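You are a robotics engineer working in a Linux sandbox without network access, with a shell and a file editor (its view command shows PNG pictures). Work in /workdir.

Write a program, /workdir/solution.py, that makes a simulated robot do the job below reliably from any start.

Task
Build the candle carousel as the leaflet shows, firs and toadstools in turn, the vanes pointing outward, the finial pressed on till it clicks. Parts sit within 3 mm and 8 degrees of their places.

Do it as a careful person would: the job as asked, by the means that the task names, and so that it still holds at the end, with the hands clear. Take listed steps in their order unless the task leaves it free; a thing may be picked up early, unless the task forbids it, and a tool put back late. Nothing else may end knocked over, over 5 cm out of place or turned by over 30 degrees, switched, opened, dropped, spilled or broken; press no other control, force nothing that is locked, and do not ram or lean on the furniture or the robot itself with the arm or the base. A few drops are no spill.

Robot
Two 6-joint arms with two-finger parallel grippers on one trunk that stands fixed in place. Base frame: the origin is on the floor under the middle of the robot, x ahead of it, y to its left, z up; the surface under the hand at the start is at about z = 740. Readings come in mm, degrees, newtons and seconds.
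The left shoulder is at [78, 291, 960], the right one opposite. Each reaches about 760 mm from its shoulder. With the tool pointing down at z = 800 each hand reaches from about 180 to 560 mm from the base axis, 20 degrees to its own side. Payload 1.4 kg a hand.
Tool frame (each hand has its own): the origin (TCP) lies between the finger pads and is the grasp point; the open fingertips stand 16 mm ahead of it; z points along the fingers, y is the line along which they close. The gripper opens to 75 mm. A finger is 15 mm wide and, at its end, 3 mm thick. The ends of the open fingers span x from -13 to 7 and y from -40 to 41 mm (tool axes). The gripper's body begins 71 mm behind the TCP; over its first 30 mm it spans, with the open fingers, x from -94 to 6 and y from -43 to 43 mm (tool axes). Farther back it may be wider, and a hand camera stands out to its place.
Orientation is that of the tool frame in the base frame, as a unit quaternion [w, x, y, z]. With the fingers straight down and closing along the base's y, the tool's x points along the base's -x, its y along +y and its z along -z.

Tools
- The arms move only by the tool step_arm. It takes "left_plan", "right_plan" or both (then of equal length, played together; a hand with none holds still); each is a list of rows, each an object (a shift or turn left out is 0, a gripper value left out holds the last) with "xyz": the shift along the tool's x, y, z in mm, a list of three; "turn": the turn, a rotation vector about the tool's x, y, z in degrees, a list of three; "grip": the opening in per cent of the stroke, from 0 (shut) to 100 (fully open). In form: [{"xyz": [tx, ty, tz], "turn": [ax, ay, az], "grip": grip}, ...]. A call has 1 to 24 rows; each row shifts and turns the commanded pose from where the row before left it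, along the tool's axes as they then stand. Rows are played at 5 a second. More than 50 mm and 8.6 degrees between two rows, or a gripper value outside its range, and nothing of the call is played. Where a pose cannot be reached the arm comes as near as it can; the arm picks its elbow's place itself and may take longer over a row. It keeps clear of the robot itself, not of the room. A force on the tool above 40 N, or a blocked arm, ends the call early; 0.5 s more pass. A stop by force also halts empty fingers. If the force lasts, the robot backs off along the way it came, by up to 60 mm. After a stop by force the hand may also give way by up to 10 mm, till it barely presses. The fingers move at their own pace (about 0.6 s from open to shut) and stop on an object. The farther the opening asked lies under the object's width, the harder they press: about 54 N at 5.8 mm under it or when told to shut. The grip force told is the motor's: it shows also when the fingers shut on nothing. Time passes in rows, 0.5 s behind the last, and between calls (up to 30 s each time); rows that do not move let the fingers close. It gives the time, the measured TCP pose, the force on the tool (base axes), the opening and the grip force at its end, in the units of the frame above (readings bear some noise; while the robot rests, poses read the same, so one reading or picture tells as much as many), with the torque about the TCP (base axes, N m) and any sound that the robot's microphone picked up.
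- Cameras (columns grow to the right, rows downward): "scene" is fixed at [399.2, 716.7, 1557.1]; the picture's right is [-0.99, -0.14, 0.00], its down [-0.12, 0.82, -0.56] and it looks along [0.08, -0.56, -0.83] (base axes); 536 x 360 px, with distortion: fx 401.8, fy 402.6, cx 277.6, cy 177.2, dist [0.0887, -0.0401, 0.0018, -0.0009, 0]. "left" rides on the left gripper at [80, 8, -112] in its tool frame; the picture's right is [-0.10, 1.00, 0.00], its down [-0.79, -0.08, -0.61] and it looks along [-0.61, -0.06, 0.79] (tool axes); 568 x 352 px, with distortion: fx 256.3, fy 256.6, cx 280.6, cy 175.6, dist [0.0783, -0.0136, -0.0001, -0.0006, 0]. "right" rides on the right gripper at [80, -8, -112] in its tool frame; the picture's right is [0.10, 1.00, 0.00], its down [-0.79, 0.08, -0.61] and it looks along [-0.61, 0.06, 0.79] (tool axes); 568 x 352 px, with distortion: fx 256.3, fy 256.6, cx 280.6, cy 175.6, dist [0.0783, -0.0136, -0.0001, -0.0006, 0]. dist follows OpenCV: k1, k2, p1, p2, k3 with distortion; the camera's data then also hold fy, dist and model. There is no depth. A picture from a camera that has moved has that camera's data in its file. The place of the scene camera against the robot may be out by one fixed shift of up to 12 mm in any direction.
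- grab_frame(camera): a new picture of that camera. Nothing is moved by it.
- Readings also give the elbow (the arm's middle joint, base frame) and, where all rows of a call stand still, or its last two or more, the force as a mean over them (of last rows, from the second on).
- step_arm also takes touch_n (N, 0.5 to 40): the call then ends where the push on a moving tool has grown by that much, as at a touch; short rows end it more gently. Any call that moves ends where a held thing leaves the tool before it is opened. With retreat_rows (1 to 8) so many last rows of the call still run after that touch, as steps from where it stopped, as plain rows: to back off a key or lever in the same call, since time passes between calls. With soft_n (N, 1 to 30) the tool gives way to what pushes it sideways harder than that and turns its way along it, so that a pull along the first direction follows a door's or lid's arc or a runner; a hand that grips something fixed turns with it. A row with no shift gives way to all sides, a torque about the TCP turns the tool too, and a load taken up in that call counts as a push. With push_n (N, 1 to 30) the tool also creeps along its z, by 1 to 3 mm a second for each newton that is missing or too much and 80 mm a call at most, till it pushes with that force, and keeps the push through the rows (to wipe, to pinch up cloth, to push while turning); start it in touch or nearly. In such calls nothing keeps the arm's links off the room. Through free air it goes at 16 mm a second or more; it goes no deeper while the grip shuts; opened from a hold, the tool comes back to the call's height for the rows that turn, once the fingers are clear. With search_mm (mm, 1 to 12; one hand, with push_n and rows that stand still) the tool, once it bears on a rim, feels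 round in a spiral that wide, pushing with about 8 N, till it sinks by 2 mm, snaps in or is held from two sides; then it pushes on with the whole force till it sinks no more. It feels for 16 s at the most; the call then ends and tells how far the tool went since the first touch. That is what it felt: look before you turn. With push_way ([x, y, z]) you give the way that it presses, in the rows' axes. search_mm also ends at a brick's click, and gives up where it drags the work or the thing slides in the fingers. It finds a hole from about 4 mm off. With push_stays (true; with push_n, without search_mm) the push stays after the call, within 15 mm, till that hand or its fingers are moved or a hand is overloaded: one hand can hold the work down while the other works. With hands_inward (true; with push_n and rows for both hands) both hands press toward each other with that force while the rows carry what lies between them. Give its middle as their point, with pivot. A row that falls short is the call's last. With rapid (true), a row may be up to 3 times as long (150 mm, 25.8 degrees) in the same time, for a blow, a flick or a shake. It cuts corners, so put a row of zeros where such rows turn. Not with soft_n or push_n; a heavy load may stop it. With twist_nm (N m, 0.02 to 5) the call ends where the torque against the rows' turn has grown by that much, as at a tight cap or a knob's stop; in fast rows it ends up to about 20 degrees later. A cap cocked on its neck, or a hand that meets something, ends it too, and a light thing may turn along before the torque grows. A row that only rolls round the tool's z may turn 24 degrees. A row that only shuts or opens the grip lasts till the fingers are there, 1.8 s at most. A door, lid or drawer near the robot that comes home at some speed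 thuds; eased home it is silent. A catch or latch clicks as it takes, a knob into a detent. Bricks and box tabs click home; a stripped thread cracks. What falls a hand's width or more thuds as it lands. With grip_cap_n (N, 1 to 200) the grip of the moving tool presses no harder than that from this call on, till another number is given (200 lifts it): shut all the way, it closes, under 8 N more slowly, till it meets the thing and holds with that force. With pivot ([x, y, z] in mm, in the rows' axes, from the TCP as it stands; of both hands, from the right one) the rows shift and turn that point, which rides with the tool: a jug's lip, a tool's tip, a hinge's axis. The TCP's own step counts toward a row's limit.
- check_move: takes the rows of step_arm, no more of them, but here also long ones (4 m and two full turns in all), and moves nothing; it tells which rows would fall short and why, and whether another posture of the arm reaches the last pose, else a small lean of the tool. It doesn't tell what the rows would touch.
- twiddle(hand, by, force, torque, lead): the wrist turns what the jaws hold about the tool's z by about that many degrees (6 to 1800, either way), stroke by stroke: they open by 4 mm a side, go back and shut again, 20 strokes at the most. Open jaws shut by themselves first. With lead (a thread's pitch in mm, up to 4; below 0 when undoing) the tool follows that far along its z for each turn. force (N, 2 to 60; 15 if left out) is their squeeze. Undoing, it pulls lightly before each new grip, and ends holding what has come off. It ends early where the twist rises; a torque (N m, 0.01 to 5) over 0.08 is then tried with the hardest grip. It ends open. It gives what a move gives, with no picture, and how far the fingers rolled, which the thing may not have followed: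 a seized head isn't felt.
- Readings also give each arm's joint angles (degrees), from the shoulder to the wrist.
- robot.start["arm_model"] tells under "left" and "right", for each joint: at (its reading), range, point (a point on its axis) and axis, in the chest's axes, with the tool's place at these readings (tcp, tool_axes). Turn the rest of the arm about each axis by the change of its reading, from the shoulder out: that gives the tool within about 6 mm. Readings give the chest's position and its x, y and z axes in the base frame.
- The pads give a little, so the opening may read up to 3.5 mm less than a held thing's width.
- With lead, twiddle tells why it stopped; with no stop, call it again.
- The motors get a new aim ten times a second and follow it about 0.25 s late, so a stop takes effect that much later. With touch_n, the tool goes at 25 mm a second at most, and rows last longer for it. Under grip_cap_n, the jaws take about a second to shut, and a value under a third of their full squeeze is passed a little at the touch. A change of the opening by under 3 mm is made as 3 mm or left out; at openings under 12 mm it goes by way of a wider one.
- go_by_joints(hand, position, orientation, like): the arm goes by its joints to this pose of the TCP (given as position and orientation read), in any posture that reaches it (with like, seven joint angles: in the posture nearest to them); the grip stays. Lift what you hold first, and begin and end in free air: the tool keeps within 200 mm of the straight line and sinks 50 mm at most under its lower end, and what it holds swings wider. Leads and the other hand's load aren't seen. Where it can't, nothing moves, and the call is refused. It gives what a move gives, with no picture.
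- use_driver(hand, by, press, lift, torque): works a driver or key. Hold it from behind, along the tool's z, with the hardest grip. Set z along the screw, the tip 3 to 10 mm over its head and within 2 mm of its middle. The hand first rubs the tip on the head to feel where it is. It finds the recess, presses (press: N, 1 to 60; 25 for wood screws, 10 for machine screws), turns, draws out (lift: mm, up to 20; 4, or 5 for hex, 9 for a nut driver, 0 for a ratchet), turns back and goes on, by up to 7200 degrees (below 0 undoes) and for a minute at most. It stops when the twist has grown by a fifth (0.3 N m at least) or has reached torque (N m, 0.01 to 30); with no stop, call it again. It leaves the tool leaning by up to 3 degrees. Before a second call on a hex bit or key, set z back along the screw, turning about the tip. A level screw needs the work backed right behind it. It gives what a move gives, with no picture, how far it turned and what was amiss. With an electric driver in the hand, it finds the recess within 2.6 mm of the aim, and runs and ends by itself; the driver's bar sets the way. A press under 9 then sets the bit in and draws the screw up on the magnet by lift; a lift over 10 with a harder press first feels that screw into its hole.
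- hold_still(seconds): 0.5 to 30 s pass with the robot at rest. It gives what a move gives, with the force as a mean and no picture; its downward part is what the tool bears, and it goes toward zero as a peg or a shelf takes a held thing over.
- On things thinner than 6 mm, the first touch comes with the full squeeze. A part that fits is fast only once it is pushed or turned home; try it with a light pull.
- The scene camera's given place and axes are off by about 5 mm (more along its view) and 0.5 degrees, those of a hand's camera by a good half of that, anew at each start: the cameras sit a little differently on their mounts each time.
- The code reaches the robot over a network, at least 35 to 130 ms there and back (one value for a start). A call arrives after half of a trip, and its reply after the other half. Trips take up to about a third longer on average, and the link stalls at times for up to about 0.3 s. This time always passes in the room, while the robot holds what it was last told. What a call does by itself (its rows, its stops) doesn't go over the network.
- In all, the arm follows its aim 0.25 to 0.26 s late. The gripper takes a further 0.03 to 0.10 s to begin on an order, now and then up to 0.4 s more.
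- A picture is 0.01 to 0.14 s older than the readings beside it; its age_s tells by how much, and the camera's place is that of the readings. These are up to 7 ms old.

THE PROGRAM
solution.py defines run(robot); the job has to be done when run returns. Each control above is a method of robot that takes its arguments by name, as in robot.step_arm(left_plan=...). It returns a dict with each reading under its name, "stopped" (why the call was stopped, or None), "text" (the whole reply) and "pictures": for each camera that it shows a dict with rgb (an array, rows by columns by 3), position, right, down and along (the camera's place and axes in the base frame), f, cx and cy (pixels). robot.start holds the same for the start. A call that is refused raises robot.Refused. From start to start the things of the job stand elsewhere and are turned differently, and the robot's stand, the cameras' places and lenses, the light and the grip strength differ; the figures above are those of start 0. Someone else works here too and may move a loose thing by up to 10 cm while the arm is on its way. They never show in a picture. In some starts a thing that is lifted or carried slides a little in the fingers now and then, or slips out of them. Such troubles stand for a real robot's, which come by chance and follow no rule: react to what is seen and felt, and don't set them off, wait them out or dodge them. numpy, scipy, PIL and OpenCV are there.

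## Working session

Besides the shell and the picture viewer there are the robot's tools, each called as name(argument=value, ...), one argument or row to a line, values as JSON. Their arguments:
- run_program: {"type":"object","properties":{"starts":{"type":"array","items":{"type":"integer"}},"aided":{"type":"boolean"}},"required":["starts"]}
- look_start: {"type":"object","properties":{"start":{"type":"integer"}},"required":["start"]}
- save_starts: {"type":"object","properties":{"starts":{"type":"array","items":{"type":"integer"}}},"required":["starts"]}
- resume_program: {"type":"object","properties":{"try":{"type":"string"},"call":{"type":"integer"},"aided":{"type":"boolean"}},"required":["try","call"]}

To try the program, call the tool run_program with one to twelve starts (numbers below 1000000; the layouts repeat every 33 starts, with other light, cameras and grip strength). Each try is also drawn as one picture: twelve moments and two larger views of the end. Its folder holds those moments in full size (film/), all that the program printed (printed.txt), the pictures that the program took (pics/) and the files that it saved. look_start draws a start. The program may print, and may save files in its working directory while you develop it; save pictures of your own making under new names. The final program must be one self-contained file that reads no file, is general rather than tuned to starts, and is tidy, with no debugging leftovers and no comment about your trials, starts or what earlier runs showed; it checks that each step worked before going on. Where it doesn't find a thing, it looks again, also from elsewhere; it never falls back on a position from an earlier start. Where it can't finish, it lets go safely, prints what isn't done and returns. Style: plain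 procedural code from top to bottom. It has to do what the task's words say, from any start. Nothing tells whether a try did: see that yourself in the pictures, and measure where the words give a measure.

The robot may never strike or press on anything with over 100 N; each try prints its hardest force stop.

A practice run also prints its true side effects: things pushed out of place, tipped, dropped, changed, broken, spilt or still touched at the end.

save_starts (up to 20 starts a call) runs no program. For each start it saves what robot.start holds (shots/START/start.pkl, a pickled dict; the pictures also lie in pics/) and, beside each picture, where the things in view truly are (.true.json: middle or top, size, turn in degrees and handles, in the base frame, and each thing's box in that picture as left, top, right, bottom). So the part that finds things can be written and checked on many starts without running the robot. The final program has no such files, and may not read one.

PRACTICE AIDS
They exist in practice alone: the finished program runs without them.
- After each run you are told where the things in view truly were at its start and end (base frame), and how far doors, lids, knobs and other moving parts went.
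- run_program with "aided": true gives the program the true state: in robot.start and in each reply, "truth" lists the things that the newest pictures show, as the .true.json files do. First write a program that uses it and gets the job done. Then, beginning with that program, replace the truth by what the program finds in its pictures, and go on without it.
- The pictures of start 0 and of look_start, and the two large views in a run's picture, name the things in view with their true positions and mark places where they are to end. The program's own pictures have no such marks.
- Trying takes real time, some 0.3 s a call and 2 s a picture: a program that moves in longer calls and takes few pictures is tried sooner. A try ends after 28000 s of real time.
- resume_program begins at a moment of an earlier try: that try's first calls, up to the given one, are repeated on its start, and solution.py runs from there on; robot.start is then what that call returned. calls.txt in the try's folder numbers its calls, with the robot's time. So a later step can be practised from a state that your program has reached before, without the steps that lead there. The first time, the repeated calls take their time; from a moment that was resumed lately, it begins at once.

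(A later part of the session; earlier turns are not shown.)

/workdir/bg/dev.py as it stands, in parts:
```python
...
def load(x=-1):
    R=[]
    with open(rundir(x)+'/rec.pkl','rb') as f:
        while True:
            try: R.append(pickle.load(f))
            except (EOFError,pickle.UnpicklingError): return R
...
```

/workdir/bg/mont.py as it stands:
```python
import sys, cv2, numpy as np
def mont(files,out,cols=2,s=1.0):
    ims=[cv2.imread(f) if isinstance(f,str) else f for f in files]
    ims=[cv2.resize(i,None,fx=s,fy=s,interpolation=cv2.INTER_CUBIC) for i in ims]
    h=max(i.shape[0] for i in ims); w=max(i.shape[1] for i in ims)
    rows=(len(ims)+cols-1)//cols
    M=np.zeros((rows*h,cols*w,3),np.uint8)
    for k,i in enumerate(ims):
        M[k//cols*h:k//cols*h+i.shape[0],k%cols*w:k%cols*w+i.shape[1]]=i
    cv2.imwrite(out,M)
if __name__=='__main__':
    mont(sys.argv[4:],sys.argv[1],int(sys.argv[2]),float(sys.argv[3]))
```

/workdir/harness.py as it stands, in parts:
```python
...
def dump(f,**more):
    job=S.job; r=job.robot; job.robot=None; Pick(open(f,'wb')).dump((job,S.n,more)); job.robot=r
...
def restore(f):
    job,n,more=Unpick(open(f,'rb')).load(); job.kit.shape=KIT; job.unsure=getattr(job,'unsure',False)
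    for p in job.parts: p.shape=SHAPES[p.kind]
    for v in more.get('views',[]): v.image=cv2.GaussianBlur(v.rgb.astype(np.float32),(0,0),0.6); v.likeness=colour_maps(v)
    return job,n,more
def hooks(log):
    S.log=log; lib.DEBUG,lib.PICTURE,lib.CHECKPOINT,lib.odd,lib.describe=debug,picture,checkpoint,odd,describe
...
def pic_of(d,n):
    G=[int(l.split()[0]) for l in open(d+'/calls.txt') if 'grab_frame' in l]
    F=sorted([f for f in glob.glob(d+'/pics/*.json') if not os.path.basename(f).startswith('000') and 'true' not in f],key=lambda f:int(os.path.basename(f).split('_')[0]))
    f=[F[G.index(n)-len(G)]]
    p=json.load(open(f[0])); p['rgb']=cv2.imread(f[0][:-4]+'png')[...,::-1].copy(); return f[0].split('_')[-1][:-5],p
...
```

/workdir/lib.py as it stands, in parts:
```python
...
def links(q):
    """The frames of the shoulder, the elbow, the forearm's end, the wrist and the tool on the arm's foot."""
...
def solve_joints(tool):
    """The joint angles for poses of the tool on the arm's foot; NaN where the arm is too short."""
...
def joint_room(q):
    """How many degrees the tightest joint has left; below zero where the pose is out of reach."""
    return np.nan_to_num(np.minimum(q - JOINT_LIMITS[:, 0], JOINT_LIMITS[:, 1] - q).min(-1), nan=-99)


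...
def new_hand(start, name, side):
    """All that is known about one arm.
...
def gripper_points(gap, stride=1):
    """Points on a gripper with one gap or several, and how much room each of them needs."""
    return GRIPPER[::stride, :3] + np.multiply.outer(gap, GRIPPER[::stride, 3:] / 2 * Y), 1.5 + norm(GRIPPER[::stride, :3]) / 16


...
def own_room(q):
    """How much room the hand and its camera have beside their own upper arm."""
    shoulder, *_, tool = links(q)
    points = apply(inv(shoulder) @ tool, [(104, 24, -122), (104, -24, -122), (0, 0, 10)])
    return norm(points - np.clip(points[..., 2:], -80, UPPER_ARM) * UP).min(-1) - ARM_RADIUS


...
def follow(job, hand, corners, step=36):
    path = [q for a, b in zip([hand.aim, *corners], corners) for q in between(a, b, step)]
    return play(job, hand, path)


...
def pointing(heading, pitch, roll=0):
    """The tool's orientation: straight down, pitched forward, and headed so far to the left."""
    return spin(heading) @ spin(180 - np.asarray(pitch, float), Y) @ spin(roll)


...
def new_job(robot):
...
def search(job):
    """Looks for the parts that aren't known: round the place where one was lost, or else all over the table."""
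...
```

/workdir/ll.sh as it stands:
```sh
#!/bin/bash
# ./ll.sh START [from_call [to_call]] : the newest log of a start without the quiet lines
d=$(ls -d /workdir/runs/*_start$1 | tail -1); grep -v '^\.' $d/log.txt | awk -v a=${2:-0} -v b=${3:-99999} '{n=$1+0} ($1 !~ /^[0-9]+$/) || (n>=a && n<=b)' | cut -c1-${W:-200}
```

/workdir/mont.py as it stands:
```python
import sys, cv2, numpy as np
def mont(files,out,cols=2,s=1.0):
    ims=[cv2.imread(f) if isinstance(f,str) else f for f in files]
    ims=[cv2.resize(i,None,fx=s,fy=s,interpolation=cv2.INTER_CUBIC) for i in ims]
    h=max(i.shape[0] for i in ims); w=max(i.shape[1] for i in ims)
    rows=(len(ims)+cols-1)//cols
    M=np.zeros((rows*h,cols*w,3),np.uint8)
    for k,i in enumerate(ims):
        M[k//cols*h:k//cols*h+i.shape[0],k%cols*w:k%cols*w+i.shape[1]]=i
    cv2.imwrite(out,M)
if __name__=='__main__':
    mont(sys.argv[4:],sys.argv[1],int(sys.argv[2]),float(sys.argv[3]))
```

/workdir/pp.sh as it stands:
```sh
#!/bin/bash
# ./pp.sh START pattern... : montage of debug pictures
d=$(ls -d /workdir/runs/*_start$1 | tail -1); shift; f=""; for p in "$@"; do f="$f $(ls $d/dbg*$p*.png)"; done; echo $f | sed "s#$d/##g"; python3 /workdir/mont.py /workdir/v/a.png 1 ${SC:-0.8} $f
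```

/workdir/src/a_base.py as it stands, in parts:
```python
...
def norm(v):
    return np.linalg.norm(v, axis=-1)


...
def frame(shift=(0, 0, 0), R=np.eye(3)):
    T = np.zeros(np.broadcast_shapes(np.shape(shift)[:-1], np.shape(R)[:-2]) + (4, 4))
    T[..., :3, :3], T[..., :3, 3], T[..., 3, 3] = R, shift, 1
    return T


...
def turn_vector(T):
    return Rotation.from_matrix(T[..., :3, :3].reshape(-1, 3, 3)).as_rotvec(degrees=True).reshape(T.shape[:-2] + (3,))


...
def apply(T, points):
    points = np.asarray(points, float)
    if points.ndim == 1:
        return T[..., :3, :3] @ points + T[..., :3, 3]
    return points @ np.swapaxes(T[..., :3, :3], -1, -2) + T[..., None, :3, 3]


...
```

View /workdir/v/a.png

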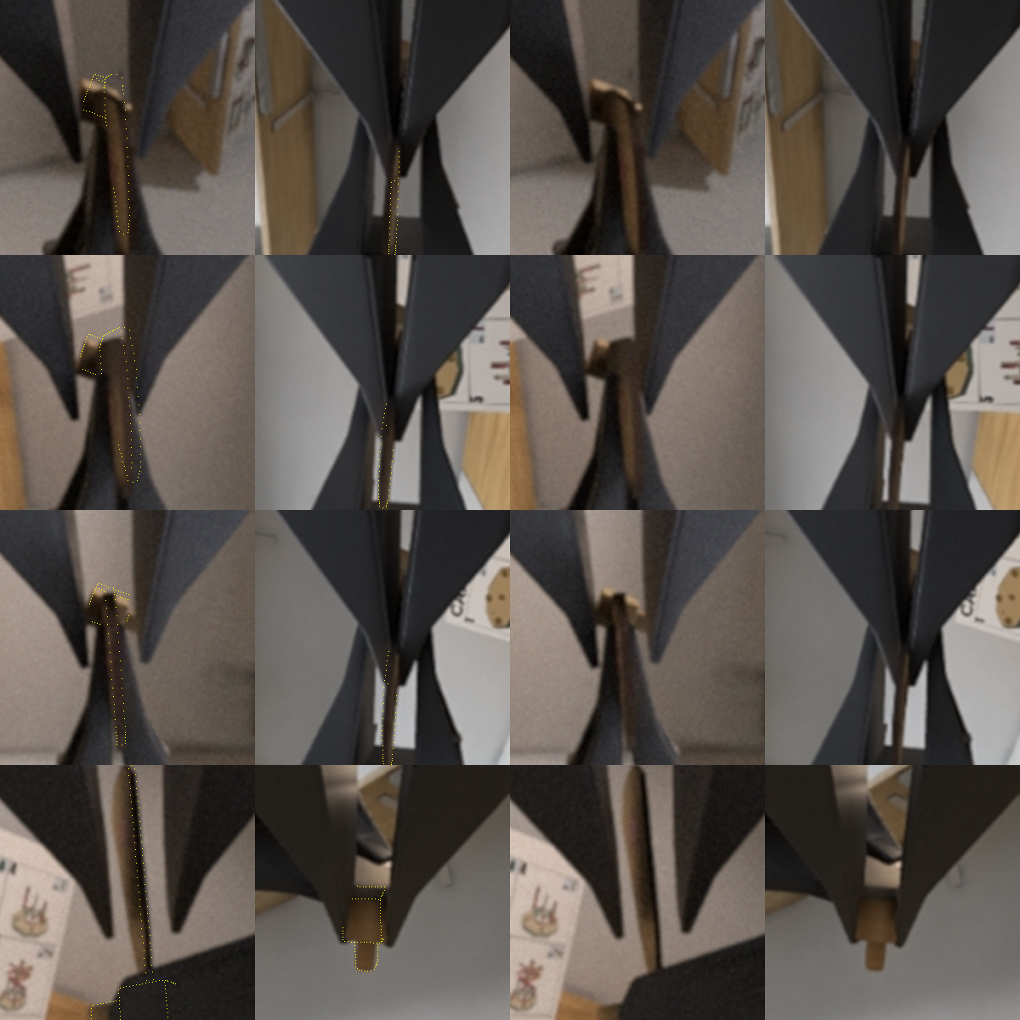

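```bash
cd /workdir && d=runs/027_start130; awk '{n=($1=="."?$2:$1)+0} n>=735 && n<=820' $d/log.txt | grep -v "look \| -- " | cut -c1-210; awk '$1>=780 && $1<=808' $d/texts.txt | cut -c1-130; ls $d | grep "dbg0[78]" | tr '\n' ' '
```

```text
. 736 hold candle [(0.55), (0.81)] 110 12.6 [-0.1 0. 0.4 -0. -0.1 0. ]
 736 entry [0.5 0.2 -6.3] [1.2 1. 1.8]
. 740 hold candle [(0.51), (0.81)] 96 12.6 [0. -0. -0.1 0. -0.1 -0. ]
 740 pushed 3 [0.8 0.7 -0. 0.3 -0.1 0.1] [-2.9 -1.3 2.8] False [44. 56. -23. 20. -1. 5.]
 745 left candle 0.77 128 [0.6 0. -0.4 0.1 0.1 0.1] []
 745 fetch beam left 10 18.0 49 at[-46.82 0. 14.84] w18 tilt10 [-146. 234. 5.] 0 34
. 745 route 0.25 False [15. 15.] 1 1 1
. 748 route 0.25 False [15. 15.] 1 1 1
 750 before beam 0.92 134 True [-0.2 0.1 0.5 0.4 0.3 0.1]
. 753 reach [-1. -2.1 -1.4]
. 756 reach [0.9 0.2 -2.8]
. 759 reach [0.5 1.5 -2.9]
. 762 reach [-0.1 0.9 -2.9]
. 765 reach [-0.5 -0.1 -2.9]
 765 reached beam 0 [-0.5 -0.1 -2.9]
. 768 lift 35 [0. -0.1 32.8] [0. -0.2 -0.9]
 768 hold beam [(0.89)] 106 17.1 [0.6 0. -0.5 0.4 -0.1 -0.2]
 769 hold beam [(0.88)] 105 17.1 [0. -0. -0.1 0.1 0.1 0.1]
 769 deliver beam left 13.6 13.6 None
. 769 route 0.25 False [15. 15.] 1 1 1
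. 771 route 0.25 False [15. 15.] 1 1 1
 774 hold beam [(0.57), (0.82)] 272 17.1 [1.6 0. -1.3 -1. -2.2 -0.2]
 774 spin turntable 0.0 [0.26 0.41 0.41 0.41] 0.41
 774 hold beam [(0.62), (0.83)] 275 17.1 [-0.2 -0. 0.6 0.2 -0.1 0.1]
. 778 hold beam [(0.73), (0.91)] 263 17.1 [-0.5 0.1 1.1 0.3 -0.3 0.1]
. 781 hold beam [(0.75), (0.91)] 263 17.1 [-0.2 -0. 0.3 0.2 -0.1 0.1]
. 784 hold beam [(0.73), (0.88)] 263 17.1 [0. 0.1 -0.1 0.4 -0. 0.1]
 784 line_up [-0.2 1.7 -2.5] [-0.8 -0.4 -2.5] [0.3 -0.1 0.4]
. 787 hold beam [(0.79), (0.91)] 265 17.1 [-0.4 0. 0.7 -0.2 0. -0.1]
 787 entry [2.4 -1.5 -2.1] [3.9 -0.5 0.3]
. 791 hold beam [(0.77), (0.88)] 264 17.1 [-1. -0. 1. -0.1 2.1 0.3]
 795 hold beam [(0.33), (0.09)] 256 17.1 [-0.7 -0.1 -0.7 -0.2 -0.1 0.8]
 795 find_held [(0.19), (0.8), (0.76), (0.8)] [-5.3 -0.1 -1.4 -0.1 22.2 -0.1]
 799 hold beam [(0.38), (0.21)] 360 17.1 [0.9 -0.4 0. 0.5 3. 0.7]
 799 find_held [(0.26), (0.63), (0.63), (0.63)] [8.5 0.2 -5.7 1.9 8.3 -0.5]
 799 line_up [3.4 -10.2 28.4] [5.2 -4.9 30.5] [5.4 -7.8 22.8] [0.1 3. 2.5 -0. 1. 0.3] [1.4 -1.5 11.8]
 800 lift 26.516831998967085 [0.4 0.2 -0.1] [1.4 -1.5 11.8]
 802 lift 26.516831998967085 [-1.2 1.3 0.3] [-5. 1.5 -0.2]
 804 lift 26.516831998967085 [-3.5 2.8 0.7] [-5.1 2.8 -1.2]
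 806 SETBACK the beam does not come up
. 806 route 0.25 False [-1.6 15. ] 1 2 1
. 808 route 0.25 False [15. 15.] 1 1 1
. 811 route 0.25 False [15. 15.] 1 1 1
. 813 route 0.25 False [15. 15.] 1 1 1
. 815 route 0.25 False [15. 15.] 1 1 1
 817 spin turntable 1.5 [0.15 0.48 0.48 0.49] 0.48
 817 review 4 can 0.69/94 can 0.74/101 can 0.68/81 can 0.66/109 pil 0.46/312 pil 0.38/295 toa 0.57/147 toa 0.48/109 tur 0.45/714 fir 0.55/190 fir 0.47/164
. 817 route 0.25 False [15. 15.] 1 1 1
. 820 route 0.25 False [15. 15.] 1 1 1
782 step_arm ('left_plan', 24) 1610.9 17.1 22.4 [3.6, -0.6, -0.1] [-0.7, -0.5, -0.1] []
785 step_arm ('left_plan', 2) 1612.5 17.1 22.4 [3.9, -0.5, 0.3] [-0.6, -0.4, -0.1] []
788 step_arm ('left_plan', 6) 1615.0 17.1 22.4 [1.9, 0.2, 5.2] [0.2, -1.0, 0.3] []
789 step_arm ('left_plan', 24) 1620.4 17.1 22.4 [1.1, -0.2, 6.5] [-0.4, -1.1, -0.4] []
792 step_arm ('left_plan', 4) 1622.5 16.8 22.4 [2.3, 0.9, 6.4] [-0.5, -0.5, -0.4] []
793 step_arm ('left_plan', 24) 1627.9 17.1 22.4 [-0.5, -0.3, 8.1] [-0.3, 0.5, 0.9] []
796 step_arm ('left_plan', 11) 1631.6 17.1 22.4 [-1.8, 1.0, 6.5] [-0.5, -0.2, 0.5] []
797 step_arm ('left_plan', 24) 1637.1 17.1 22.4 [1.4, -1.5, 11.8] [0.0, -0.9, 0.6] []
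801 step_arm ('left_plan', 1) 1639.2 17.1 22.4 [-5.0, 1.5, -0.2] [-0.4, -1.6, 0.5] []
803 step_arm ('left_plan', 1) 1640.2 17.1 22.4 [-5.1, 2.8, -1.2] [0.7, -1.1, 0.4] []
805 step_arm ('left_plan', 1) 1641.3 17.1 22.4 [-2.5, 1.6, -1.4] [-1.2, -0.9, 0.1] []
806 step_arm ('left_plan', 1) 1642.4 30.0 22.4 [-0.1, 0.6, -0.1] [0.9, -0.5, 0.3] []
807 step_arm ('right_plan', 24) 1648.0 30.0 22.4 [-1.3, -0.6, -0.7] [0.5, 1.4, -1.6] []
808 step_arm ('right_plan', 2) 1649.0 30.0 22.4 [0.6, -0.8, 0.0] [0.4, 1.3, 0.3] []
dbg0705_left.png dbg0721_took.png dbg0726_over.png dbg0745_left.png dbg0768_took.png dbg0774_over.png dbg0817_review.png 
```

```bash
cd /workdir && W=330 ./ll.sh 101 905 1000 | grep -v " -- " | head -14;  W=260 ./ll.sh 101 965 1010 | grep -v " -- \|STOP" ; W=300 ./ll.sh 124 1318 1350 | grep -v " -- "; awk '$1>=1327 && $1<=1332' runs/027_start124/texts.txt | cut -c1-330
```

```text
 905 entry [0.3 0. -4.1] [0.3 1.2 0.6]
 909 pushed 3 [-0.3 0.8 0.4 2.3 3.4 0.1] [0.3 1.5 3.4] False [-23. 11. 12. 54. -2. 5.]
 914 left vane 0.79 320 [0.1 -0.4 0.6 -2.9 1.4 0.2] [([-0.51, 0.28, 137.48, -0.58, -0.06, 91.28])]
 914 fetch finial left 4 5.0 35 at[1.2 1. 18.46] w24 tilt10 [-198. -363. 10.] 0 26
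 917 text ["left hand out of reach, approached as far as the arm can: row 21 (row 21: the arm would meet the robot's body; short by 3.0 mm and 0.0 degrees)"]
 917 STOP left None ["left hand out of reach, approached as far as the arm can: row 21 (row 21: the arm would meet the robot's body; short by 3.0 mm and 0.0 degrees)"]
 918 SETBACK the left hand did not get to its goal
 918 fetch finial left 9 4.0 31 at[2.89 3.45 17.39] w24 tilt30 [-198. -363. 10.] 0 34
 921 before finial 0.93 49 True [0.1 0. -0.1 -0. 0. 0. ]
 923 text ["left hand out of reach, approached as far as the arm can: row 19 (row 19: the arm would meet the robot's body; short by 4.0 mm and 0.0 degrees)"]
 923 STOP left None ["left hand out of reach, approached as far as the arm can: row 19 (row 19: the arm would meet the robot's body; short by 4.0 mm and 0.0 degrees)"]
 924 SETBACK the left hand was stopped on its way to the finial
 924 fetch finial left 12 5.0 31 at[2.25 3.9 17.39] w24 tilt30 [-198. -363. 10.] 0 22
 927 before finial 0.92 49 True [0.1 0. -0.2 0. -0. -0. ]
 965 SETBACK the left hand was stopped on its way to the finial
 965 fetch finial left 46 4.0 34 at[0.67 0.8 15.51] w24 tilt10 [-197. -363. 10.] 0 14
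 967 text ["left hand out of reach, approached as far as the arm can: row 3 (row 3: the arm would meet the robot's body; short by 7.0 mm and 6.0 degrees)"]
 968 SETBACK the left hand did not get to its goal
 968 fetch finial left 51 5.0 36 at[-0. -0. 15.6] w24 tilt0 [-197. -363. 10.] 0 18
 970 text ["left hand out of reach, approached as far as the arm can: row 2 (row 2: the arm would meet the robot's body; short by 3.0 mm and 3.0 degrees)"]
 971 SETBACK the left hand did not get to its goal
 971 fetch finial right 3 59.0 37 at[-0. -0. 18.6] w24 tilt0 [-197. -363. 10.] 0 34
 976 before finial 0.0 0 True [0. 0. 0. 0. 0. 0.]
 982 look right [((0.0), 0), ((0.0), 0)] [0. 0. 0. 0. 0. 0.]
 982 reached finial 0.9 [0.7 0.9 0.3]
 985 hold finial [(0.0)] 0 22.9 [-0. 0. 0. -0. 0. 0.]
 986 hold finial [(0.0)] 0 22.9 [0. -0. 0. 0. 0. 0.]
 987 hole 0.99 101.0 44.0
 991 look left [((0.0), 0), ((0.0), 0)] [0. 0. 0. 0. 0. 0.]
 992 look right [((0.0), 0), ((0.0), 0)] [0. 0. 0. 0. 0. 0.]
 992 hold finial [(0.7), (0.71)] 102 22.9 [0.5 0.2 -1.5 0. 0. -0.1]
 992 hole 2.45 5.0 7.0
 992 deliver finial right inf inf (61, 'at[-1.05 2.89 1.14] w24 tilt160')
 999 look right [((0.0), 0), ((0.0), 0)] [0. 0. 0. 0. 0. 0.]
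 999 hold finial [(0.78), (0.59)] 93 22.9 [0.3 -0.1 -1.2 -1.3 0.4 0. ]
 1003 look right [((0.0), 0), ((0.0), 0)] [0. 0. 0. 0. 0. 0.]
 1003 hold finial [(0.81), (0.69)] 91 22.9 [0.1 -0.1 -0.7 -0.9 0.2 0. ]
 1007 look right [((0.0), 0), ((0.0), 0)] [0. 0. 0. 0. 0. 0.]
 1007 hold finial [(0.87), (0.58)] 79 22.9 [0.2 -0.3 -0.7 -0.7 0. -0. ]
 1007 reached finial 0.9 [0.2 -0.2 -0.8]
 1009 look right [((0.0), 0), ((0.0), 0)] [0. 0. 0. 0. 0. 0.]
 1321 left vane 0.59 297 [0.2 -0.1 0.6 -2.8 -0.9 0.5] [([1.15, 0.35, 137.8 , -0.41, 0.32, -103.25])]
 1321 fetch finial right 5 3.0 43 at[0.78 -4.43 17.39] w24 tilt30 [-146. -350. 11.] 0 34
 1325 before finial 0.78 49 True [0.7 -0.3 -0.7 -0. 0. 0. ]
 1330 STOP right stopped in row 24 (right hand): the force on the tool passed its limit at 40 N (the readings are from after the stop); the commanded pose is now the measured one ['stopped in row 24 (right hand): the force on the tool passed its limit at 40 N (the readings are from after the stop); 
 1331 SETBACK the right hand was stopped on its way to the finial
 1331 fetch finial right 9 3.0 43 at[-2.25 -3.9 17.39] w24 tilt30 [-146. -350. 10.] 0 34
 1334 before finial 0.81 52 True [-0. -1. -0.1 0. -0. -0. ]
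 1346 reached finial 0.6 [-1.1 0.2 -0.8]
 1349 hold finial [(0.8)] 41 21.7 [-1.2 0.2 -2. -0.1 -0.4 -0. ]
 1350 hold finial [(0.8)] 40 21.7 [0.3 -0. -0.5 0. 0.2 -0. ]
1327 step_arm ('right_plan', 24) 2615.9 11.0 58.1 [0.3, -0.9, 0.7] [-1.8, 0.4, 1.3] []
1329 step_arm ('right_plan', 1) 2616.8 11.0 58.1 [0.8, -0.2, 0.7] [1.9, 0.0, -0.6] []
1330 step_arm ('right_plan', 24) 2622.4 11.0 58.1 [-0.2, -1.5, 0.5] [-1.1, 0.0, -0.3] ['stopped in row 24 (right hand): the force on the tool passed its limit at 40 N (the readings are from after the stop); the commanded pose is now the measured one']
1331 go_by_joints 2623.2 11.0 58.1 [0.1, -0.6, -0.5] [0.1, 1.0, -2.4] []
1332 step_arm ('right_plan', 1) 2625.8 11.0 58.1 [0.1, 0.5, 0.3] [0.3, 0.2, -1.2] []
```

```bash
cd /workdir && SC=0.6 ./pp.sh 130 0774_over 0817_review; cat > t.py <<'E'
from harness import *
hooks(sys.stdout)
d='/workdir/runs/027_start130'
ims=[]
for n in (786,787,790,791,794,795,798,799):
    name,p=pic_of(d,n); ims.append(p['rgb'][...,::-1])
cv2.imwrite('v/b.png',cv2.resize(np.vstack([np.hstack(ims[k:k+2]) for k in range(0,8,2)]),None,fx=.85,fy=.85,interpolation=cv2.INTER_AREA))
E
python3 t.py
```

```text
dbg0774_over.png dbg0817_review.png
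```

View /workdir/v/b.png

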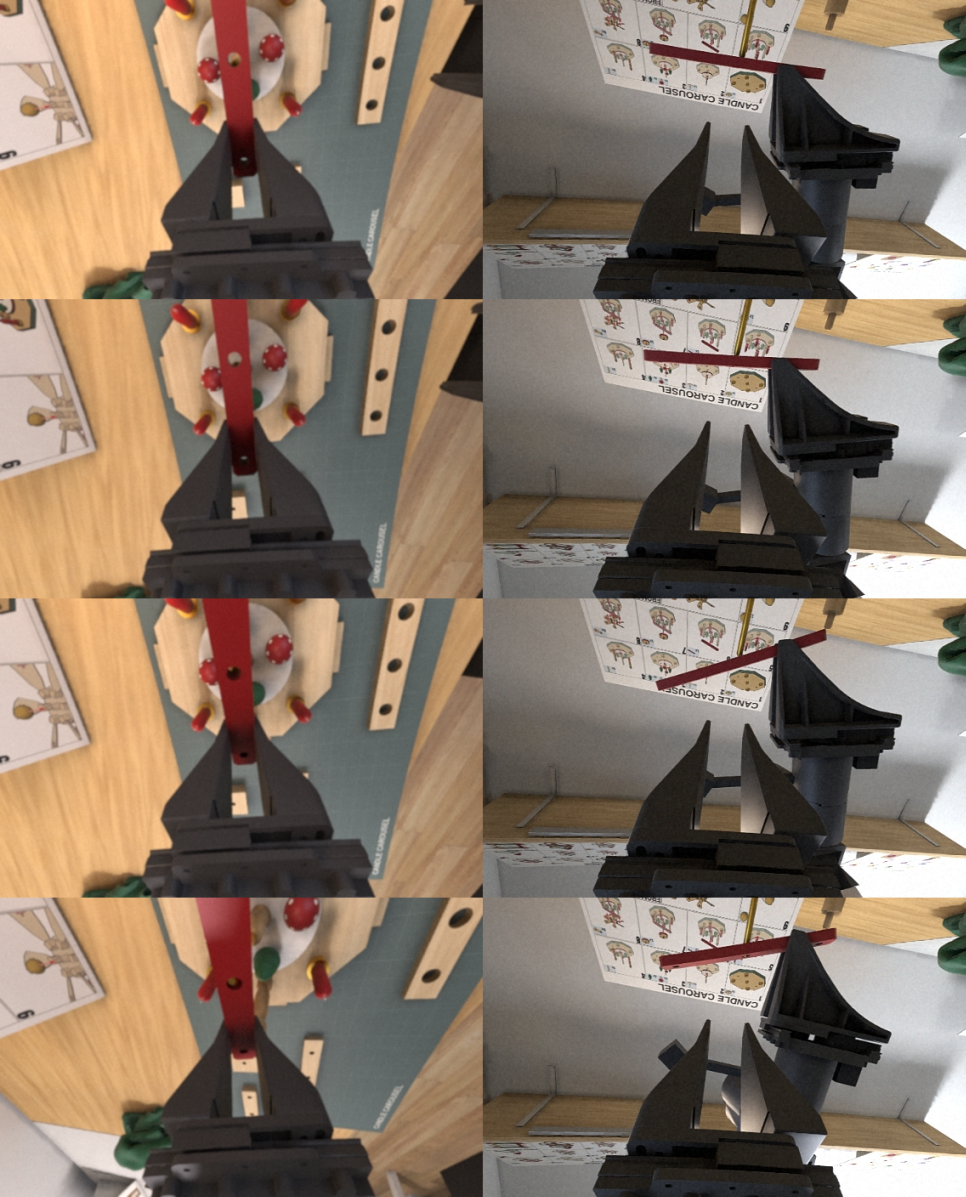

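```bash
cd /workdir && cat > t.py <<'E'
import re,glob,numpy as np,collections
E=collections.defaultdict(list)
for f in sorted(glob.glob('runs/02[4-7]_start*/log.txt')):
    kind=None;L=[l for l in open(f)]
    for i,l in enumerate(L):
        w=l.replace('.',' ',1).split() if l.startswith('.') else l.split()
        if len(w)>2 and w[1]=='deliver': kind=w[2]
        if len(w)>2 and w[1]=='entry':
            v=np.array(re.search(r'\[(.*?)\]',l).group(1).split(),float)
            nxt=[x for x in L[i+1:i+14] if re.search(r' (pushed|entry|line_up|clicked|SETBACK|left) ',x)]
            E[kind].append((v,nxt[0].split()[1] if nxt else '',f[5:17],w[0]))
for k,e in E.items():
    z=np.array([x[0][2] for x in e]); a=np.array([np.hypot(*x[0][:2]) for x in e])
    print(k,len(e),np.histogram(z,[-30,-7,-5,-4,-3.3,-2.6,-1.8,-1,0,30])[0],'aside(ok)',np.percentile(a[z<-3.3],[50,90,98]).round(1))
    print('   ',[(x[2][-3:],x[3],x[0].tolist()) for x in e if -3.0<x[0][2]<-1.8 and np.hypot(*x[0][:2])>1.3][:8])
E
python3 t.py; cat runs/02[5-7]_start*/log.txt | grep SETBACK | cut -d' ' -f4- | sed 's/left\|right/X/' | sort | uniq -c | sort -rn; grep -h "would meet" runs/0*/texts.txt runs/0*/log.txt 2>/dev/null | grep -o "would meet[^;]*" | sort | uniq -c; grep -l "would meet" runs/0*/log.txt
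```

```text
finial 15 [0 4 3 1 4 1 0 1 1] aside(ok) [0.4 0.7 0.9]
    []
turntable 25 [3 3 9 3 2 0 1 1 3] aside(ok) [0.3 0.5 0.6]
    []
toadstool 74 [ 2 16 15  4  3  2  3  9 20] aside(ok) [0.4 0.7 2.9]
    [('67/', '261', [1.5, -0.1, -1.9])]
fir 72 [ 3 16  7  4  2  5  5 11 19] aside(ok) [0.6 0.9 1.1]
    []
pillar 49 [ 9 12 11  3  2  1  8  1  2] aside(ok) [0.4 0.8 3.5]
    []
candle 171 [ 5 24 24 13  3  8 16 60 18] aside(ok) [0.3 0.7 1.5]
    [('67/', '1252', [1.3, -0.5, -2.1])]
beam 54 [ 6 10 11 11  2  1  1  1  8] aside(ok) [ 0.6  1.4 13.7]
    [('130', '787', [2.4, -1.5, -2.1])]
hub 16 [1 3 5 3 2 1 1 0 0] aside(ok) [0.7 1.1 1.3]
    []
vane 130 [11 27 18  9 13  8  0  1 43] aside(ok) [ 0.4  2.  13.6]
    [('110', '1072', [-1.7, 0.2, -2.3])]
     23 the X hand did not get to its goal
     17 the X hand does not get round the vane
     13 the vane does not go home
     13 the X hand cannot reach its goal
     11 the candle cannot be set from this grasp
      8 the candle does not go into its place
      7 no beam is to be seen
      6 the vane has slid, or its seat has turned away
      6 the X hand was stopped on its way to the finial
      6 the X camera cannot see the place of the fir
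      5 the beam does not sit X
      5 the X hand did not get the vane
      4 the X hand was stopped on its way down
      3 there is no way to take a vane
      3 the vane is not where it was
      3 the vane is not on its seat
      3 the candle does not go home
      3 the beam is not where it was
      3 the beam does not go home
      3 the X hand did not get the beam
      3 the X camera cannot see the place of the beam
      3 no toadstool is to be seen
      3 it is not to be seen how the vane sits in the hand
      3 it is not to be seen how the fir sits in the hand
      2 the vane is not in the X hand
      2 the vane does not go into its place
      2 the toadstool does not sit X
      2 the fingers did not close well on the vane
      2 the fingers did not close well on the fir
      2 the beam has slid, or its seat has turned away
      2 the X hand does not get round the toadstool
      2 the X hand did not get the fir
      2 the X hand cannot push any harder
      1 the vane was stopped over its place
      1 the toadstool is not where it was
      1 the toadstool is not in the X hand
      1 the toadstool does not go home
      1 the hub is not where it was
      1 the hub is not in the X hand
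      1 the hub does not go home
      1 the fir is not in the X hand
      1 the fir has slid, or its seat has turned away
      1 the finial is not in the X hand
      1 the finial has slid, or its seat has turned away
      1 the fingers did not close well on the beam
      1 the beam does not come up
      1 the X camera cannot see the place of the toadstool
      1 something is in the way of the vane
      1 it is not to be seen how the toadstool sits in the hand
     27 would meet the other arm
     69 would meet the robot's body
runs/021_start27/log.txt
runs/022_start66/log.txt
runs/022_start81/log.txt
runs/022_start93/log.txt
runs/022_start95/log.txt
runs/023_start93/log.txt
runs/027_start101/log.txt
```

```bash
cd /workdir && export OMP_NUM_THREADS=1 && cat > t.py <<'E'
from harness import *
np.set_printoptions(precision=0,suppress=True,linewidth=200)
for d in ['runs/027_start101','runs/023_start93','runs/022_start66','runs/022_start81','runs/022_start93','runs/022_start95']:
    L=[l for l in open(d+'/log.txt') if 'would meet' in l and 'STOP' in l]
    seen=0
    for l in L:
        n=int(l.split()[0]); side=l.split()[2]
        c=[f for f in sorted(glob.glob(d+'/sb*.pkl')) if n<=int(f[-8:-4])<=n+2]
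        if not c: continue
        try: job,_,_=restore(c[0])
        except Exception as e: print(d,e); break
        h=job.hands[side=='right']; S_,E_,En,W,T=[h.foot@k for k in links(h.q)]
        print(d[5:],n,side,'body' if 'body' in l else 'arm','q',h.q,'tcp',T[:3,3],'cam',apply(T,(88,0,-122)),'wrist',W[:3,3],'end',En[:3,3],'elb',E_[:3,3],'own',own_room(h.q).round())
        seen+=1
        if seen>6: break
E
python3 t.py
```

```text
027_start101 917 left body q [-68.  59. -38.  61. -11. -88.] tcp [ 186. -216.  834.] cam [ 119. -219.  968.] wrist [ 248. -171.  988.] end [ 244. -162. 1061.] elb [ 152.   71. 1095.] own 250.0
027_start101 923 left body q [-61.  58. -23.  48. -32. -92.] tcp [ 193. -204.  817.] cam [ 176. -195.  966.] wrist [ 294. -129.  934.] end [ 290. -121. 1007.] elb [ 177.   85. 1099.] own 241.0
027_start101 929 left body q [ -62.   52.   -9.   35.  -31. -104.] tcp [ 190. -199.  816.] cam [ 176. -193.  965.] wrist [ 281. -109.  931.] end [ 273.  -94. 1003.] elb [ 168.  100. 1124.] own 267.0
027_start101 932 left body q [ -62.   51.  -13.   38.  -29. -102.] tcp [ 192. -206.  826.] cam [ 169. -199.  974.] wrist [ 279. -118.  945.] end [ 271. -103. 1017.] elb [ 165.   99. 1124.] own 267.0
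027_start101 940 left body q [-63.  70. -42.  60. -31. -82.] tcp [ 184. -211.  796.] cam [ 167. -201.  945.] wrist [ 296. -157.  915.] end [ 295. -155.  989.] elb [ 183.   62. 1052.] own 212.0
027_start101 949 left body q [-62.  69. -42.  60. -32. -81.] tcp [ 188. -214.  806.] cam [ 170. -200.  954.] wrist [ 299. -157.  924.] end [ 297. -154.  998.] elb [ 183.   64. 1055.] own 211.0
027_start101 952 left body q [-63.  69. -42.  61. -31. -81.] tcp [ 186. -213.  803.] cam [ 166. -201.  952.] wrist [ 296. -158.  923.] end [ 294. -155.  997.] elb [ 182.   63. 1055.] own 212.0
022_start93 161 right body q [ 96.   0.   9.  68. -39.  48.] tcp [ 105.    1. 1018.] cam [ -14.  -81. 1058.] wrist [  28.  -12. 1171.] end [  30.  -28. 1244.] elb [  58. -278. 1224.] own 128.0
022_start95 1531 right arm q [ 53.  38. -21.  57.  -1.   6.] tcp [336.  66. 908.] cam [ 256.  -21. 1002.] wrist [ 335.   63. 1080.] end [ 323.   47. 1151.] elb [ 171. -154. 1167.] own 160.0
022_start95 1533 right arm q [ 53.  38. -21.  57.  -1.   6.] tcp [335.  66. 908.] cam [ 255.  -21. 1002.] wrist [ 335.   63. 1080.] end [ 323.   47. 1151.] elb [ 171. -154. 1167.] own 160.0
022_start95 1535 right arm q [ 53.  38. -21.  57.  -1.   6.] tcp [335.  66. 908.] cam [ 256.  -21. 1002.] wrist [ 335.   63. 1080.] end [ 323.   47. 1151.] elb [ 171. -154. 1167.] own 160.0
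022_start95 1537 right arm q [ 53.  38. -21.  57.  -1.   6.] tcp [335.  66. 908.] cam [ 256.  -21. 1002.] wrist [ 335.   63. 1080.] end [ 323.   47. 1151.] elb [ 171. -154. 1167.] own 160.0
```

```bash
cd /workdir && cat > solution.py <<'E'
import sys; sys.path.insert(0,'/workdir')
from harness import *
def run(robot):
    job=new_job(robot); rng=np.random.default_rng(1); out=[]
    for hand in job.hands: follow(job, hand, [REST * (hand.side, 1, 1, 1, 1, 1)])
    while len(out)<260:
        hand=job.hands[len(out)%2]
        P=at(110,*rng.uniform((-380,765),(380,900)))@pointing(rng.uniform(-180,180),rng.uniform(-15,45),rng.uniform(-15,15))
        line=frame(np.outer(np.linspace(190,0,20),X))@P
        q=solve_joints(inv(hand.foot)@line); ok=joint_room(q)>0
        n=np.argmin(ok) if not ok.all() else 20
        if n<12: continue
        rows=np.r_[[hand.aim],np.linspace(hand.aim,q[0],5)[1:-1],q[:n]]
        poses=links(rows)[-1]; steps=inv(poses[:-1])@poses[1:]
        plan=[dict(xyz=s[:3,3].tolist(),turn=turn_vector(s).tolist()) for s in steps]
        try: r=robot.check_move(**{hand.name+'_plan':plan})['text']
        except robot.Refused as e: r='REFUSED '+str(e)
        out.append((hand.side,rows[1:],r))
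    pickle.dump(out,open('probe.pkl','wb'))
    for o in out[:4]: print(o[2][:400])
E
```

```text
(no output)
```

run_program(
  starts=[0],
)

```text
start 0: the program ran to its end; ended at 34 s after 262 calls; force stops 0; side effects: none; picture: runs/028_start0/film.png
truly, at the start (base frame, mm): spindle turntable middle [552.0, 271.0, 824.0], turned 109.0 degrees; fir figure middle [421.0, 462.0, 776.0], turned 140.0 degrees; toadstool figure middle [285.0, 304.0, 769.0], turned 102.0 degrees; fir figure middle [281.0, 404.0, 776.0], turned -67.0 degrees; toadstool figure middle [235.0, 29.0, 769.0], turned 115.0 degrees; turned pillar middle [474.0, 419.0, 810.0], turned -90.0 degrees; turned pillar middle [474.0, 363.0, 810.0], turned -90.0 degrees; top beam middle [309.0, 460.0, 753.0], turned 3.0 degrees; small candle middle [274.0, 141.0, 780.0], turned -90.0 degrees; small candle middle [274.0, 91.0, 780.0], turned -90.0 degrees; small candle middle [274.0, 41.0, 780.0], turned -90.0 degrees; small candle middle [274.0, -9.0, 780.0], turned -90.0 degrees; fan hub middle [227.0, -124.0, 773.0], turned 18.0 degrees; fan vane middle [372.0, -89.0, 761.0], turned -127.0 degrees; fan vane middle [440.0, -134.0, 764.0], turned -90.0 degrees; fan vane middle [551.0, -79.0, 753.0], turned 174.0 degrees
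truly, at the end (base frame, mm): spindle turntable middle [552.0, 271.0, 824.0], turned 109.0 degrees; fir figure middle [421.0, 462.0, 776.0], turned 140.0 degrees; toadstool figure middle [285.0, 304.0, 769.0], turned 102.0 degrees; fir figure middle [281.0, 404.0, 776.0], turned -67.0 degrees; toadstool figure middle [235.0, 29.0, 769.0], turned 115.0 degrees; turned pillar middle [474.0, 419.0, 810.0], turned -90.0 degrees; turned pillar middle [474.0, 363.0, 810.0], turned -90.0 degrees; top beam middle [309.0, 460.0, 753.0], turned 3.0 degrees; small candle middle [274.0, 141.0, 780.0], turned -90.0 degrees; small candle middle [274.0, 91.0, 780.0], turned -90.0 degrees; small candle middle [274.0, 41.0, 780.0], turned -90.0 degrees; small candle middle [274.0, -9.0, 780.0], turned -90.0 degrees; fan hub middle [227.0, -124.0, 773.0], turned 18.0 degrees; fan vane middle [372.0, -89.0, 761.0], turned -127.0 degrees; fan vane middle [440.0, -134.0, 764.0], turned -90.0 degrees; fan vane middle [551.0, -79.0, 753.0], turned 174.0 degrees
every row is in reach
right hand would fall short: row 19, 20, 21, 22, 23 (row 19: the arm would meet the robot's body; short by 4.0 mm and 0.0 degrees; no clear posture reaches the last pose from here)
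left hand would fall short: row 13, 14, 15, 16, 17, 18 (row 13: the arm would meet the robot's body; short by 5.0 mm and 0.0 degrees; no clear posture reaches the last pose from here)
right hand would fall short: row 15, 16, 17, 18, 19, 20, 21, 22, 23 (row 15: the arm would meet the robot's body; short by 5.0 mm and 0.0 degrees; no clear posture reaches the last pose from here)
```

```bash
cd /workdir && export OMP_NUM_THREADS=1 && cat > t.py <<'E'
from harness import *
np.set_printoptions(precision=0,suppress=True,linewidth=200)
out=pickle.load(open('runs/028_start0/probe.pkl','rb'))
st=pickle.load(open('shots/0/start.pkl','rb'))
H={s:new_hand(st,n,s) for n,s in (('left',1),('right',-1))}
tree=cKDTree(STAND_POINTS)
pts,needs=gripper_points(75.)
R=[]
for side,rows,t in out:
    m=re.search(r'\(row (\d+): the arm would meet the (robot|other)[^;]*; short by ([\d.]+)',t)
    h=H[side]
    if m:
        k=int(m.group(1))-1
        T=h.foot@links(rows[k])[-1]; T=at(float(m.group(3)),0)@T
    else: T=h.foot@links(rows[-1])[-1]
    P=apply(T,pts); d=tree.query(P)[0]; sp=d-needs; j=sp.argmin()
    R.append((m.group(2) if m else 'free' if 'every' in t else t[:60],side,sp[j],d.min(),T[:3,3]*(1,side,1),pts[j],apply(T,(88,0,-122))*(1,side,1), int(m.group(1)) if m else 0))
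print(collections.Counter(r[0] for r in R))
b=[r for r in R if r[0]=='robot']; b.sort(key=lambda r:r[2])
print(np.percentile([r[2] for r in b],[0,10,25,50,75,90,100]), 'free',np.sort([r[2] for r in R if r[0]=='free'])[:10])
for r in b[::6]+b[-14:]: print(round(r[2]),round(r[3]),'tcp',r[4],'pt',r[5],'cam',r[6],r[7])
E
python3 t.py
```

```text
Counter({'robot': 233, 'free': 27})
[-10.  -7.  -4.  -1.   0.   5.  56.] free [1. 1. 1. 3. 5. 5. 6. 6. 7. 8.]
-10 2 tcp [277. -12. 781.] pt [ 104.   -9. -130.] cam [174.  81. 839.] 7
-9 3 tcp [316. -91. 794.] pt [ 104.   -9. -130.] cam [181. -66. 856.] 4
-8 2 tcp [222. 339. 777.] pt [  86.    6. -106.] cam [146. 423. 876.] 13
-7 1 tcp [ 210. -170.  822.] pt [  90.   18. -106.] cam [  73. -140.  876.] 14
-7 2 tcp [ 249. -168.  771.] pt [-97. -62. -59.] cam [273. -63. 876.] 10
-6 1 tcp [185.  23. 777.] pt [  5.  52. -83.] cam [ 91.  41. 893.] 16
-6 3 tcp [238. 200. 799.] pt [-94. -61. -55.] cam [252. 255. 938.] 11
-5 6 tcp [268. 280. 817.] pt [  91.  -24. -129.] cam [188. 160. 861.] 8
-5 2 tcp [ 229. -191.  777.] pt [-34. -66. -71.] cam [218. -66. 860.] 12
-4 2 tcp [239. 108. 794.] pt [-13.  65. -72.] cam [184. 224. 871.] 11
-4 3 tcp [227. 268. 785.] pt [-50. -61. -55.] cam [256. 394. 862.] 12
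-4 1 tcp [181. -67. 822.] pt [  8. -56. -40.] cam [ 75. -72. 929.] 17
-3 2 tcp [217.   4. 770.] pt [ -4.  66. -56.] cam [155. -71. 885.] 13
-3 2 tcp [221. 358. 779.] pt [ -4.  66. -56.] cam [181. 286. 905.] 13
-3 3 tcp [222. 344. 784.] pt [-43.  61. -55.] cam [268. 217. 849.] 13
-2 1 tcp [170.  15. 775.] pt [  8. -49. -31.] cam [110.  15. 913.] 18
-2 8 tcp [215. 370. 785.] pt [  90.   18. -106.] cam [102. 379. 884.] 13
-2 2 tcp [ 222. -156.  829.] pt [  4. -55. -42.] cam [213. -10. 864.] 13
-2 3 tcp [217. 243. 813.] pt [  4.  59. -50.] cam [168. 314. 936.] 13
-2 1 tcp [204. 268. 873.] pt [  3. -38.  14.] cam [213. 155. 971.] 14
-1 2 tcp [215. 193. 838.] pt [  6. -47. -21.] cam [140. 310. 894.] 13
-1 2 tcp [170. 125. 780.] pt [  8.  48. -30.] cam [112. 114. 918.] 18
-1 2 tcp [195. 169. 839.] pt [  8.  46. -26.] cam [ 87. 214. 935.] 15
-1 1 tcp [168.  68. 865.] pt [  3. -43.  -3.] cam [ 21.  82. 894.] 18
-1 1 tcp [192.   7. 865.] pt [ 8. 37. 14.] cam [121. -39. 989.] 16
-1 1 tcp [174. 148. 874.] pt [  8. -39.   8.] cam [ 50. 131. 958.] 17
-1 6 tcp [211. -49. 789.] pt [-62. -41. -44.] cam [340.   1. 849.] 14
-1 2 tcp [204. 346. 876.] pt [  3. -38.  14.] cam [222. 207. 930.] 14
0 7 tcp [ 238. -175.  795.] pt [-57.  63. -55.] cam [322. -70. 865.] 11
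0 3 tcp [136. -62. 876.] pt [  8. -40.  14.] cam [ 46. -41. 995.] 21
1 5 tcp [217. 373. 829.] pt [-37.  42. -22.] cam [253. 264. 926.] 13
1 3 tcp [212. -94. 843.] pt [  2.  43. -10.] cam [181.  11. 947.] 14
2 4 tcp [187. 353. 880.] pt [ 8. 37. 14.] cam [157. 219. 941.] 16
3 7 tcp [215. -91. 805.] pt [-42.  42. -27.] cam [295.  32. 837.] 13
3 15 tcp [342.  -3. 767.] pt [ 104.   -9. -130.] cam [194.   1. 796.] 4
5 11 tcp [232. -61. 804.] pt [-34. -66. -56.] cam [286.  44. 898.] 12
12 15 tcp [192. 331. 887.] pt [ 8. 37. 14.] cam [153. 205. 959.] 16
18 21 tcp [204. 205. 842.] pt [  8.  46. -22.] cam [103. 222. 951.] 14
22 25 tcp [164. 294. 897.] pt [-5. 37. 14.] cam [ 106.  333. 1030.] 19
17 19 tcp [ 117. -140.  898.] pt [  8. -40.  14.] cam [ -29. -145.  935.] 23
17 20 tcp [175. 301. 896.] pt [  8. -40.  14.] cam [ 86. 231. 994.] 17
18 20 tcp [208. 276. 840.] pt [ 8. 40. 11.] cam [139. 299. 972.] 14
18 21 tcp [204. 205. 842.] pt [  8.  46. -22.] cam [103. 222. 951.] 14
19 21 tcp [183. 340. 895.] pt [ 8. 37. 14.] cam [ 120.  273. 1014.] 16
19 22 tcp [121. 160. 900.] pt [ 8. 37. 14.] cam [121. 286. 983.] 23
20 23 tcp [208. 298. 825.] pt [  8. -54. -37.] cam [134. 314. 955.] 14
21 23 tcp [162. 227. 896.] pt [ 8. 37. 14.] cam [ 176.  322. 1012.] 19
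21 23 tcp [114. 179. 898.] pt [-5. 37. 14.] cam [  96.  247. 1031.] 23
22 25 tcp [164. 294. 897.] pt [-5. 37. 14.] cam [ 106.  333. 1030.] 19
24 29 tcp [231. 282. 836.] pt [  8.  55. -42.] cam [123. 326. 932.] 12
28 33 tcp [241. 219. 845.] pt [  8.  55. -42.] cam [122. 271. 921.] 11
32 37 tcp [234. 365. 842.] pt [  8. -59. -49.] cam [107. 348. 921.] 11
56 58 tcp [228. 323. 895.] pt [ 8. 40. 11.] cam [ 93. 356. 953.] 12
```

```bash
cd /workdir && export OMP_NUM_THREADS=1 && cat > t.py <<'E'
from harness import *
np.set_printoptions(precision=0,suppress=True,linewidth=200)
out=pickle.load(open('runs/028_start0/probe.pkl','rb'))
st=pickle.load(open('shots/0/start.pkl','rb'))
H={s:new_hand(st,n,s) for n,s in (('left',1),('right',-1))}
pts,needs=gripper_points(75.)
B=[];F=[]
for side,rows,t in out:
    m=re.search(r'\(row (\d+): the arm would meet the (robot|other)[^;]*; short by ([\d.]+)',t)
    h=H[side]
    if m:
        k=int(m.group(1))-1
        B.append(apply(at(float(m.group(3)),0)@h.foot@links(rows[k])[-1],pts))
    else: F.append(apply(h.foot@links(rows[-1])[-1],pts))
def dbox(P,lo,hi): return norm(np.maximum(np.maximum(lo-P,P-hi),0))
def dist(P,x,y0,y1,z0,z1):
    P=P.copy(); P[...,1]=abs(P[...,1])
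    return np.minimum(dbox(P,np.array([-90,-430,800]),np.array([166,430,860])),dbox(P,np.array([-60,y0,z0]),np.array([x,y1,z1])))
B=np.array(B);F=np.array(F)
res=[]
for x in (170,180,190,200):
 for y0,y1 in ((180,420),(200,400),(220,380),(170,430)):
  for z0 in (830,850,860):
   for z1 in (870,880,890,900):
    d=dist(B,x,y0,y1,z0,z1).min(1); f=dist(F,x,y0,y1,z0,z1).min(1)
    res.append((np.maximum(d-6,0).sum()+3*(d==0).sum()+5*(f==0).sum(),x,y0,y1,z0,z1,(d==0).sum(),np.sort(d)[-8:]))
for r in sorted(res,key=lambda r:r[0])[:5]: print(r)
# round plate
res=[]
for r in (110,120,130,140):
  for z0 in (840,850,860):
   for z1 in (870,880,890,900):
    def dd(P):
        P=P.copy(); P[...,1]=abs(P[...,1])
        a=np.hypot(np.maximum(np.hypot(P[...,0]-60,P[...,1]-300)-r,0),np.maximum(np.maximum(z0-P[...,2],P[...,2]-z1),0))
        return np.minimum(a,dbox(P,np.array([-90,-430,800]),np.array([166,430,860]))).min(1)
    d=dd(B); f=dd(F); res.append((np.maximum(d-6,0).sum()+3*(d==0).sum()+5*(f==0).sum(),r,z0,z1,(d==0).sum(),np.sort(d)[-8:]))
for r in sorted(res,key=lambda r:r[0])[:3]: print(r)
E
python3 t.py
```

```text
(np.float64(600.5239639735842), 200, 180, 420, 860, 880, np.int64(178), array([ 9.,  9., 10., 10., 15., 15., 15., 16.]))
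(np.float64(601.7757052014786), 190, 200, 400, 830, 900, np.int64(175), array([10., 10., 10., 13., 14., 15., 15., 22.]))
(np.float64(601.7757052014786), 190, 200, 400, 850, 900, np.int64(175), array([10., 10., 10., 13., 14., 15., 15., 22.]))
(np.float64(601.7757052014786), 190, 200, 400, 860, 900, np.int64(175), array([10., 10., 10., 13., 14., 15., 15., 22.]))
(np.float64(603.0098503805414), 190, 170, 430, 830, 880, np.int64(177), array([ 8.,  9.,  9., 10., 10., 15., 15., 24.]))
(np.float64(585.3472468833072), 140, 840, 900, np.int64(173), array([ 8.,  9.,  9., 10., 10., 15., 15., 18.]))
(np.float64(585.3472468833072), 140, 850, 900, np.int64(173), array([ 8.,  9.,  9., 10., 10., 15., 15., 18.]))
(np.float64(585.3472468833072), 140, 860, 900, np.int64(173), array([ 8.,  9.,  9., 10., 10., 15., 15., 18.]))
```

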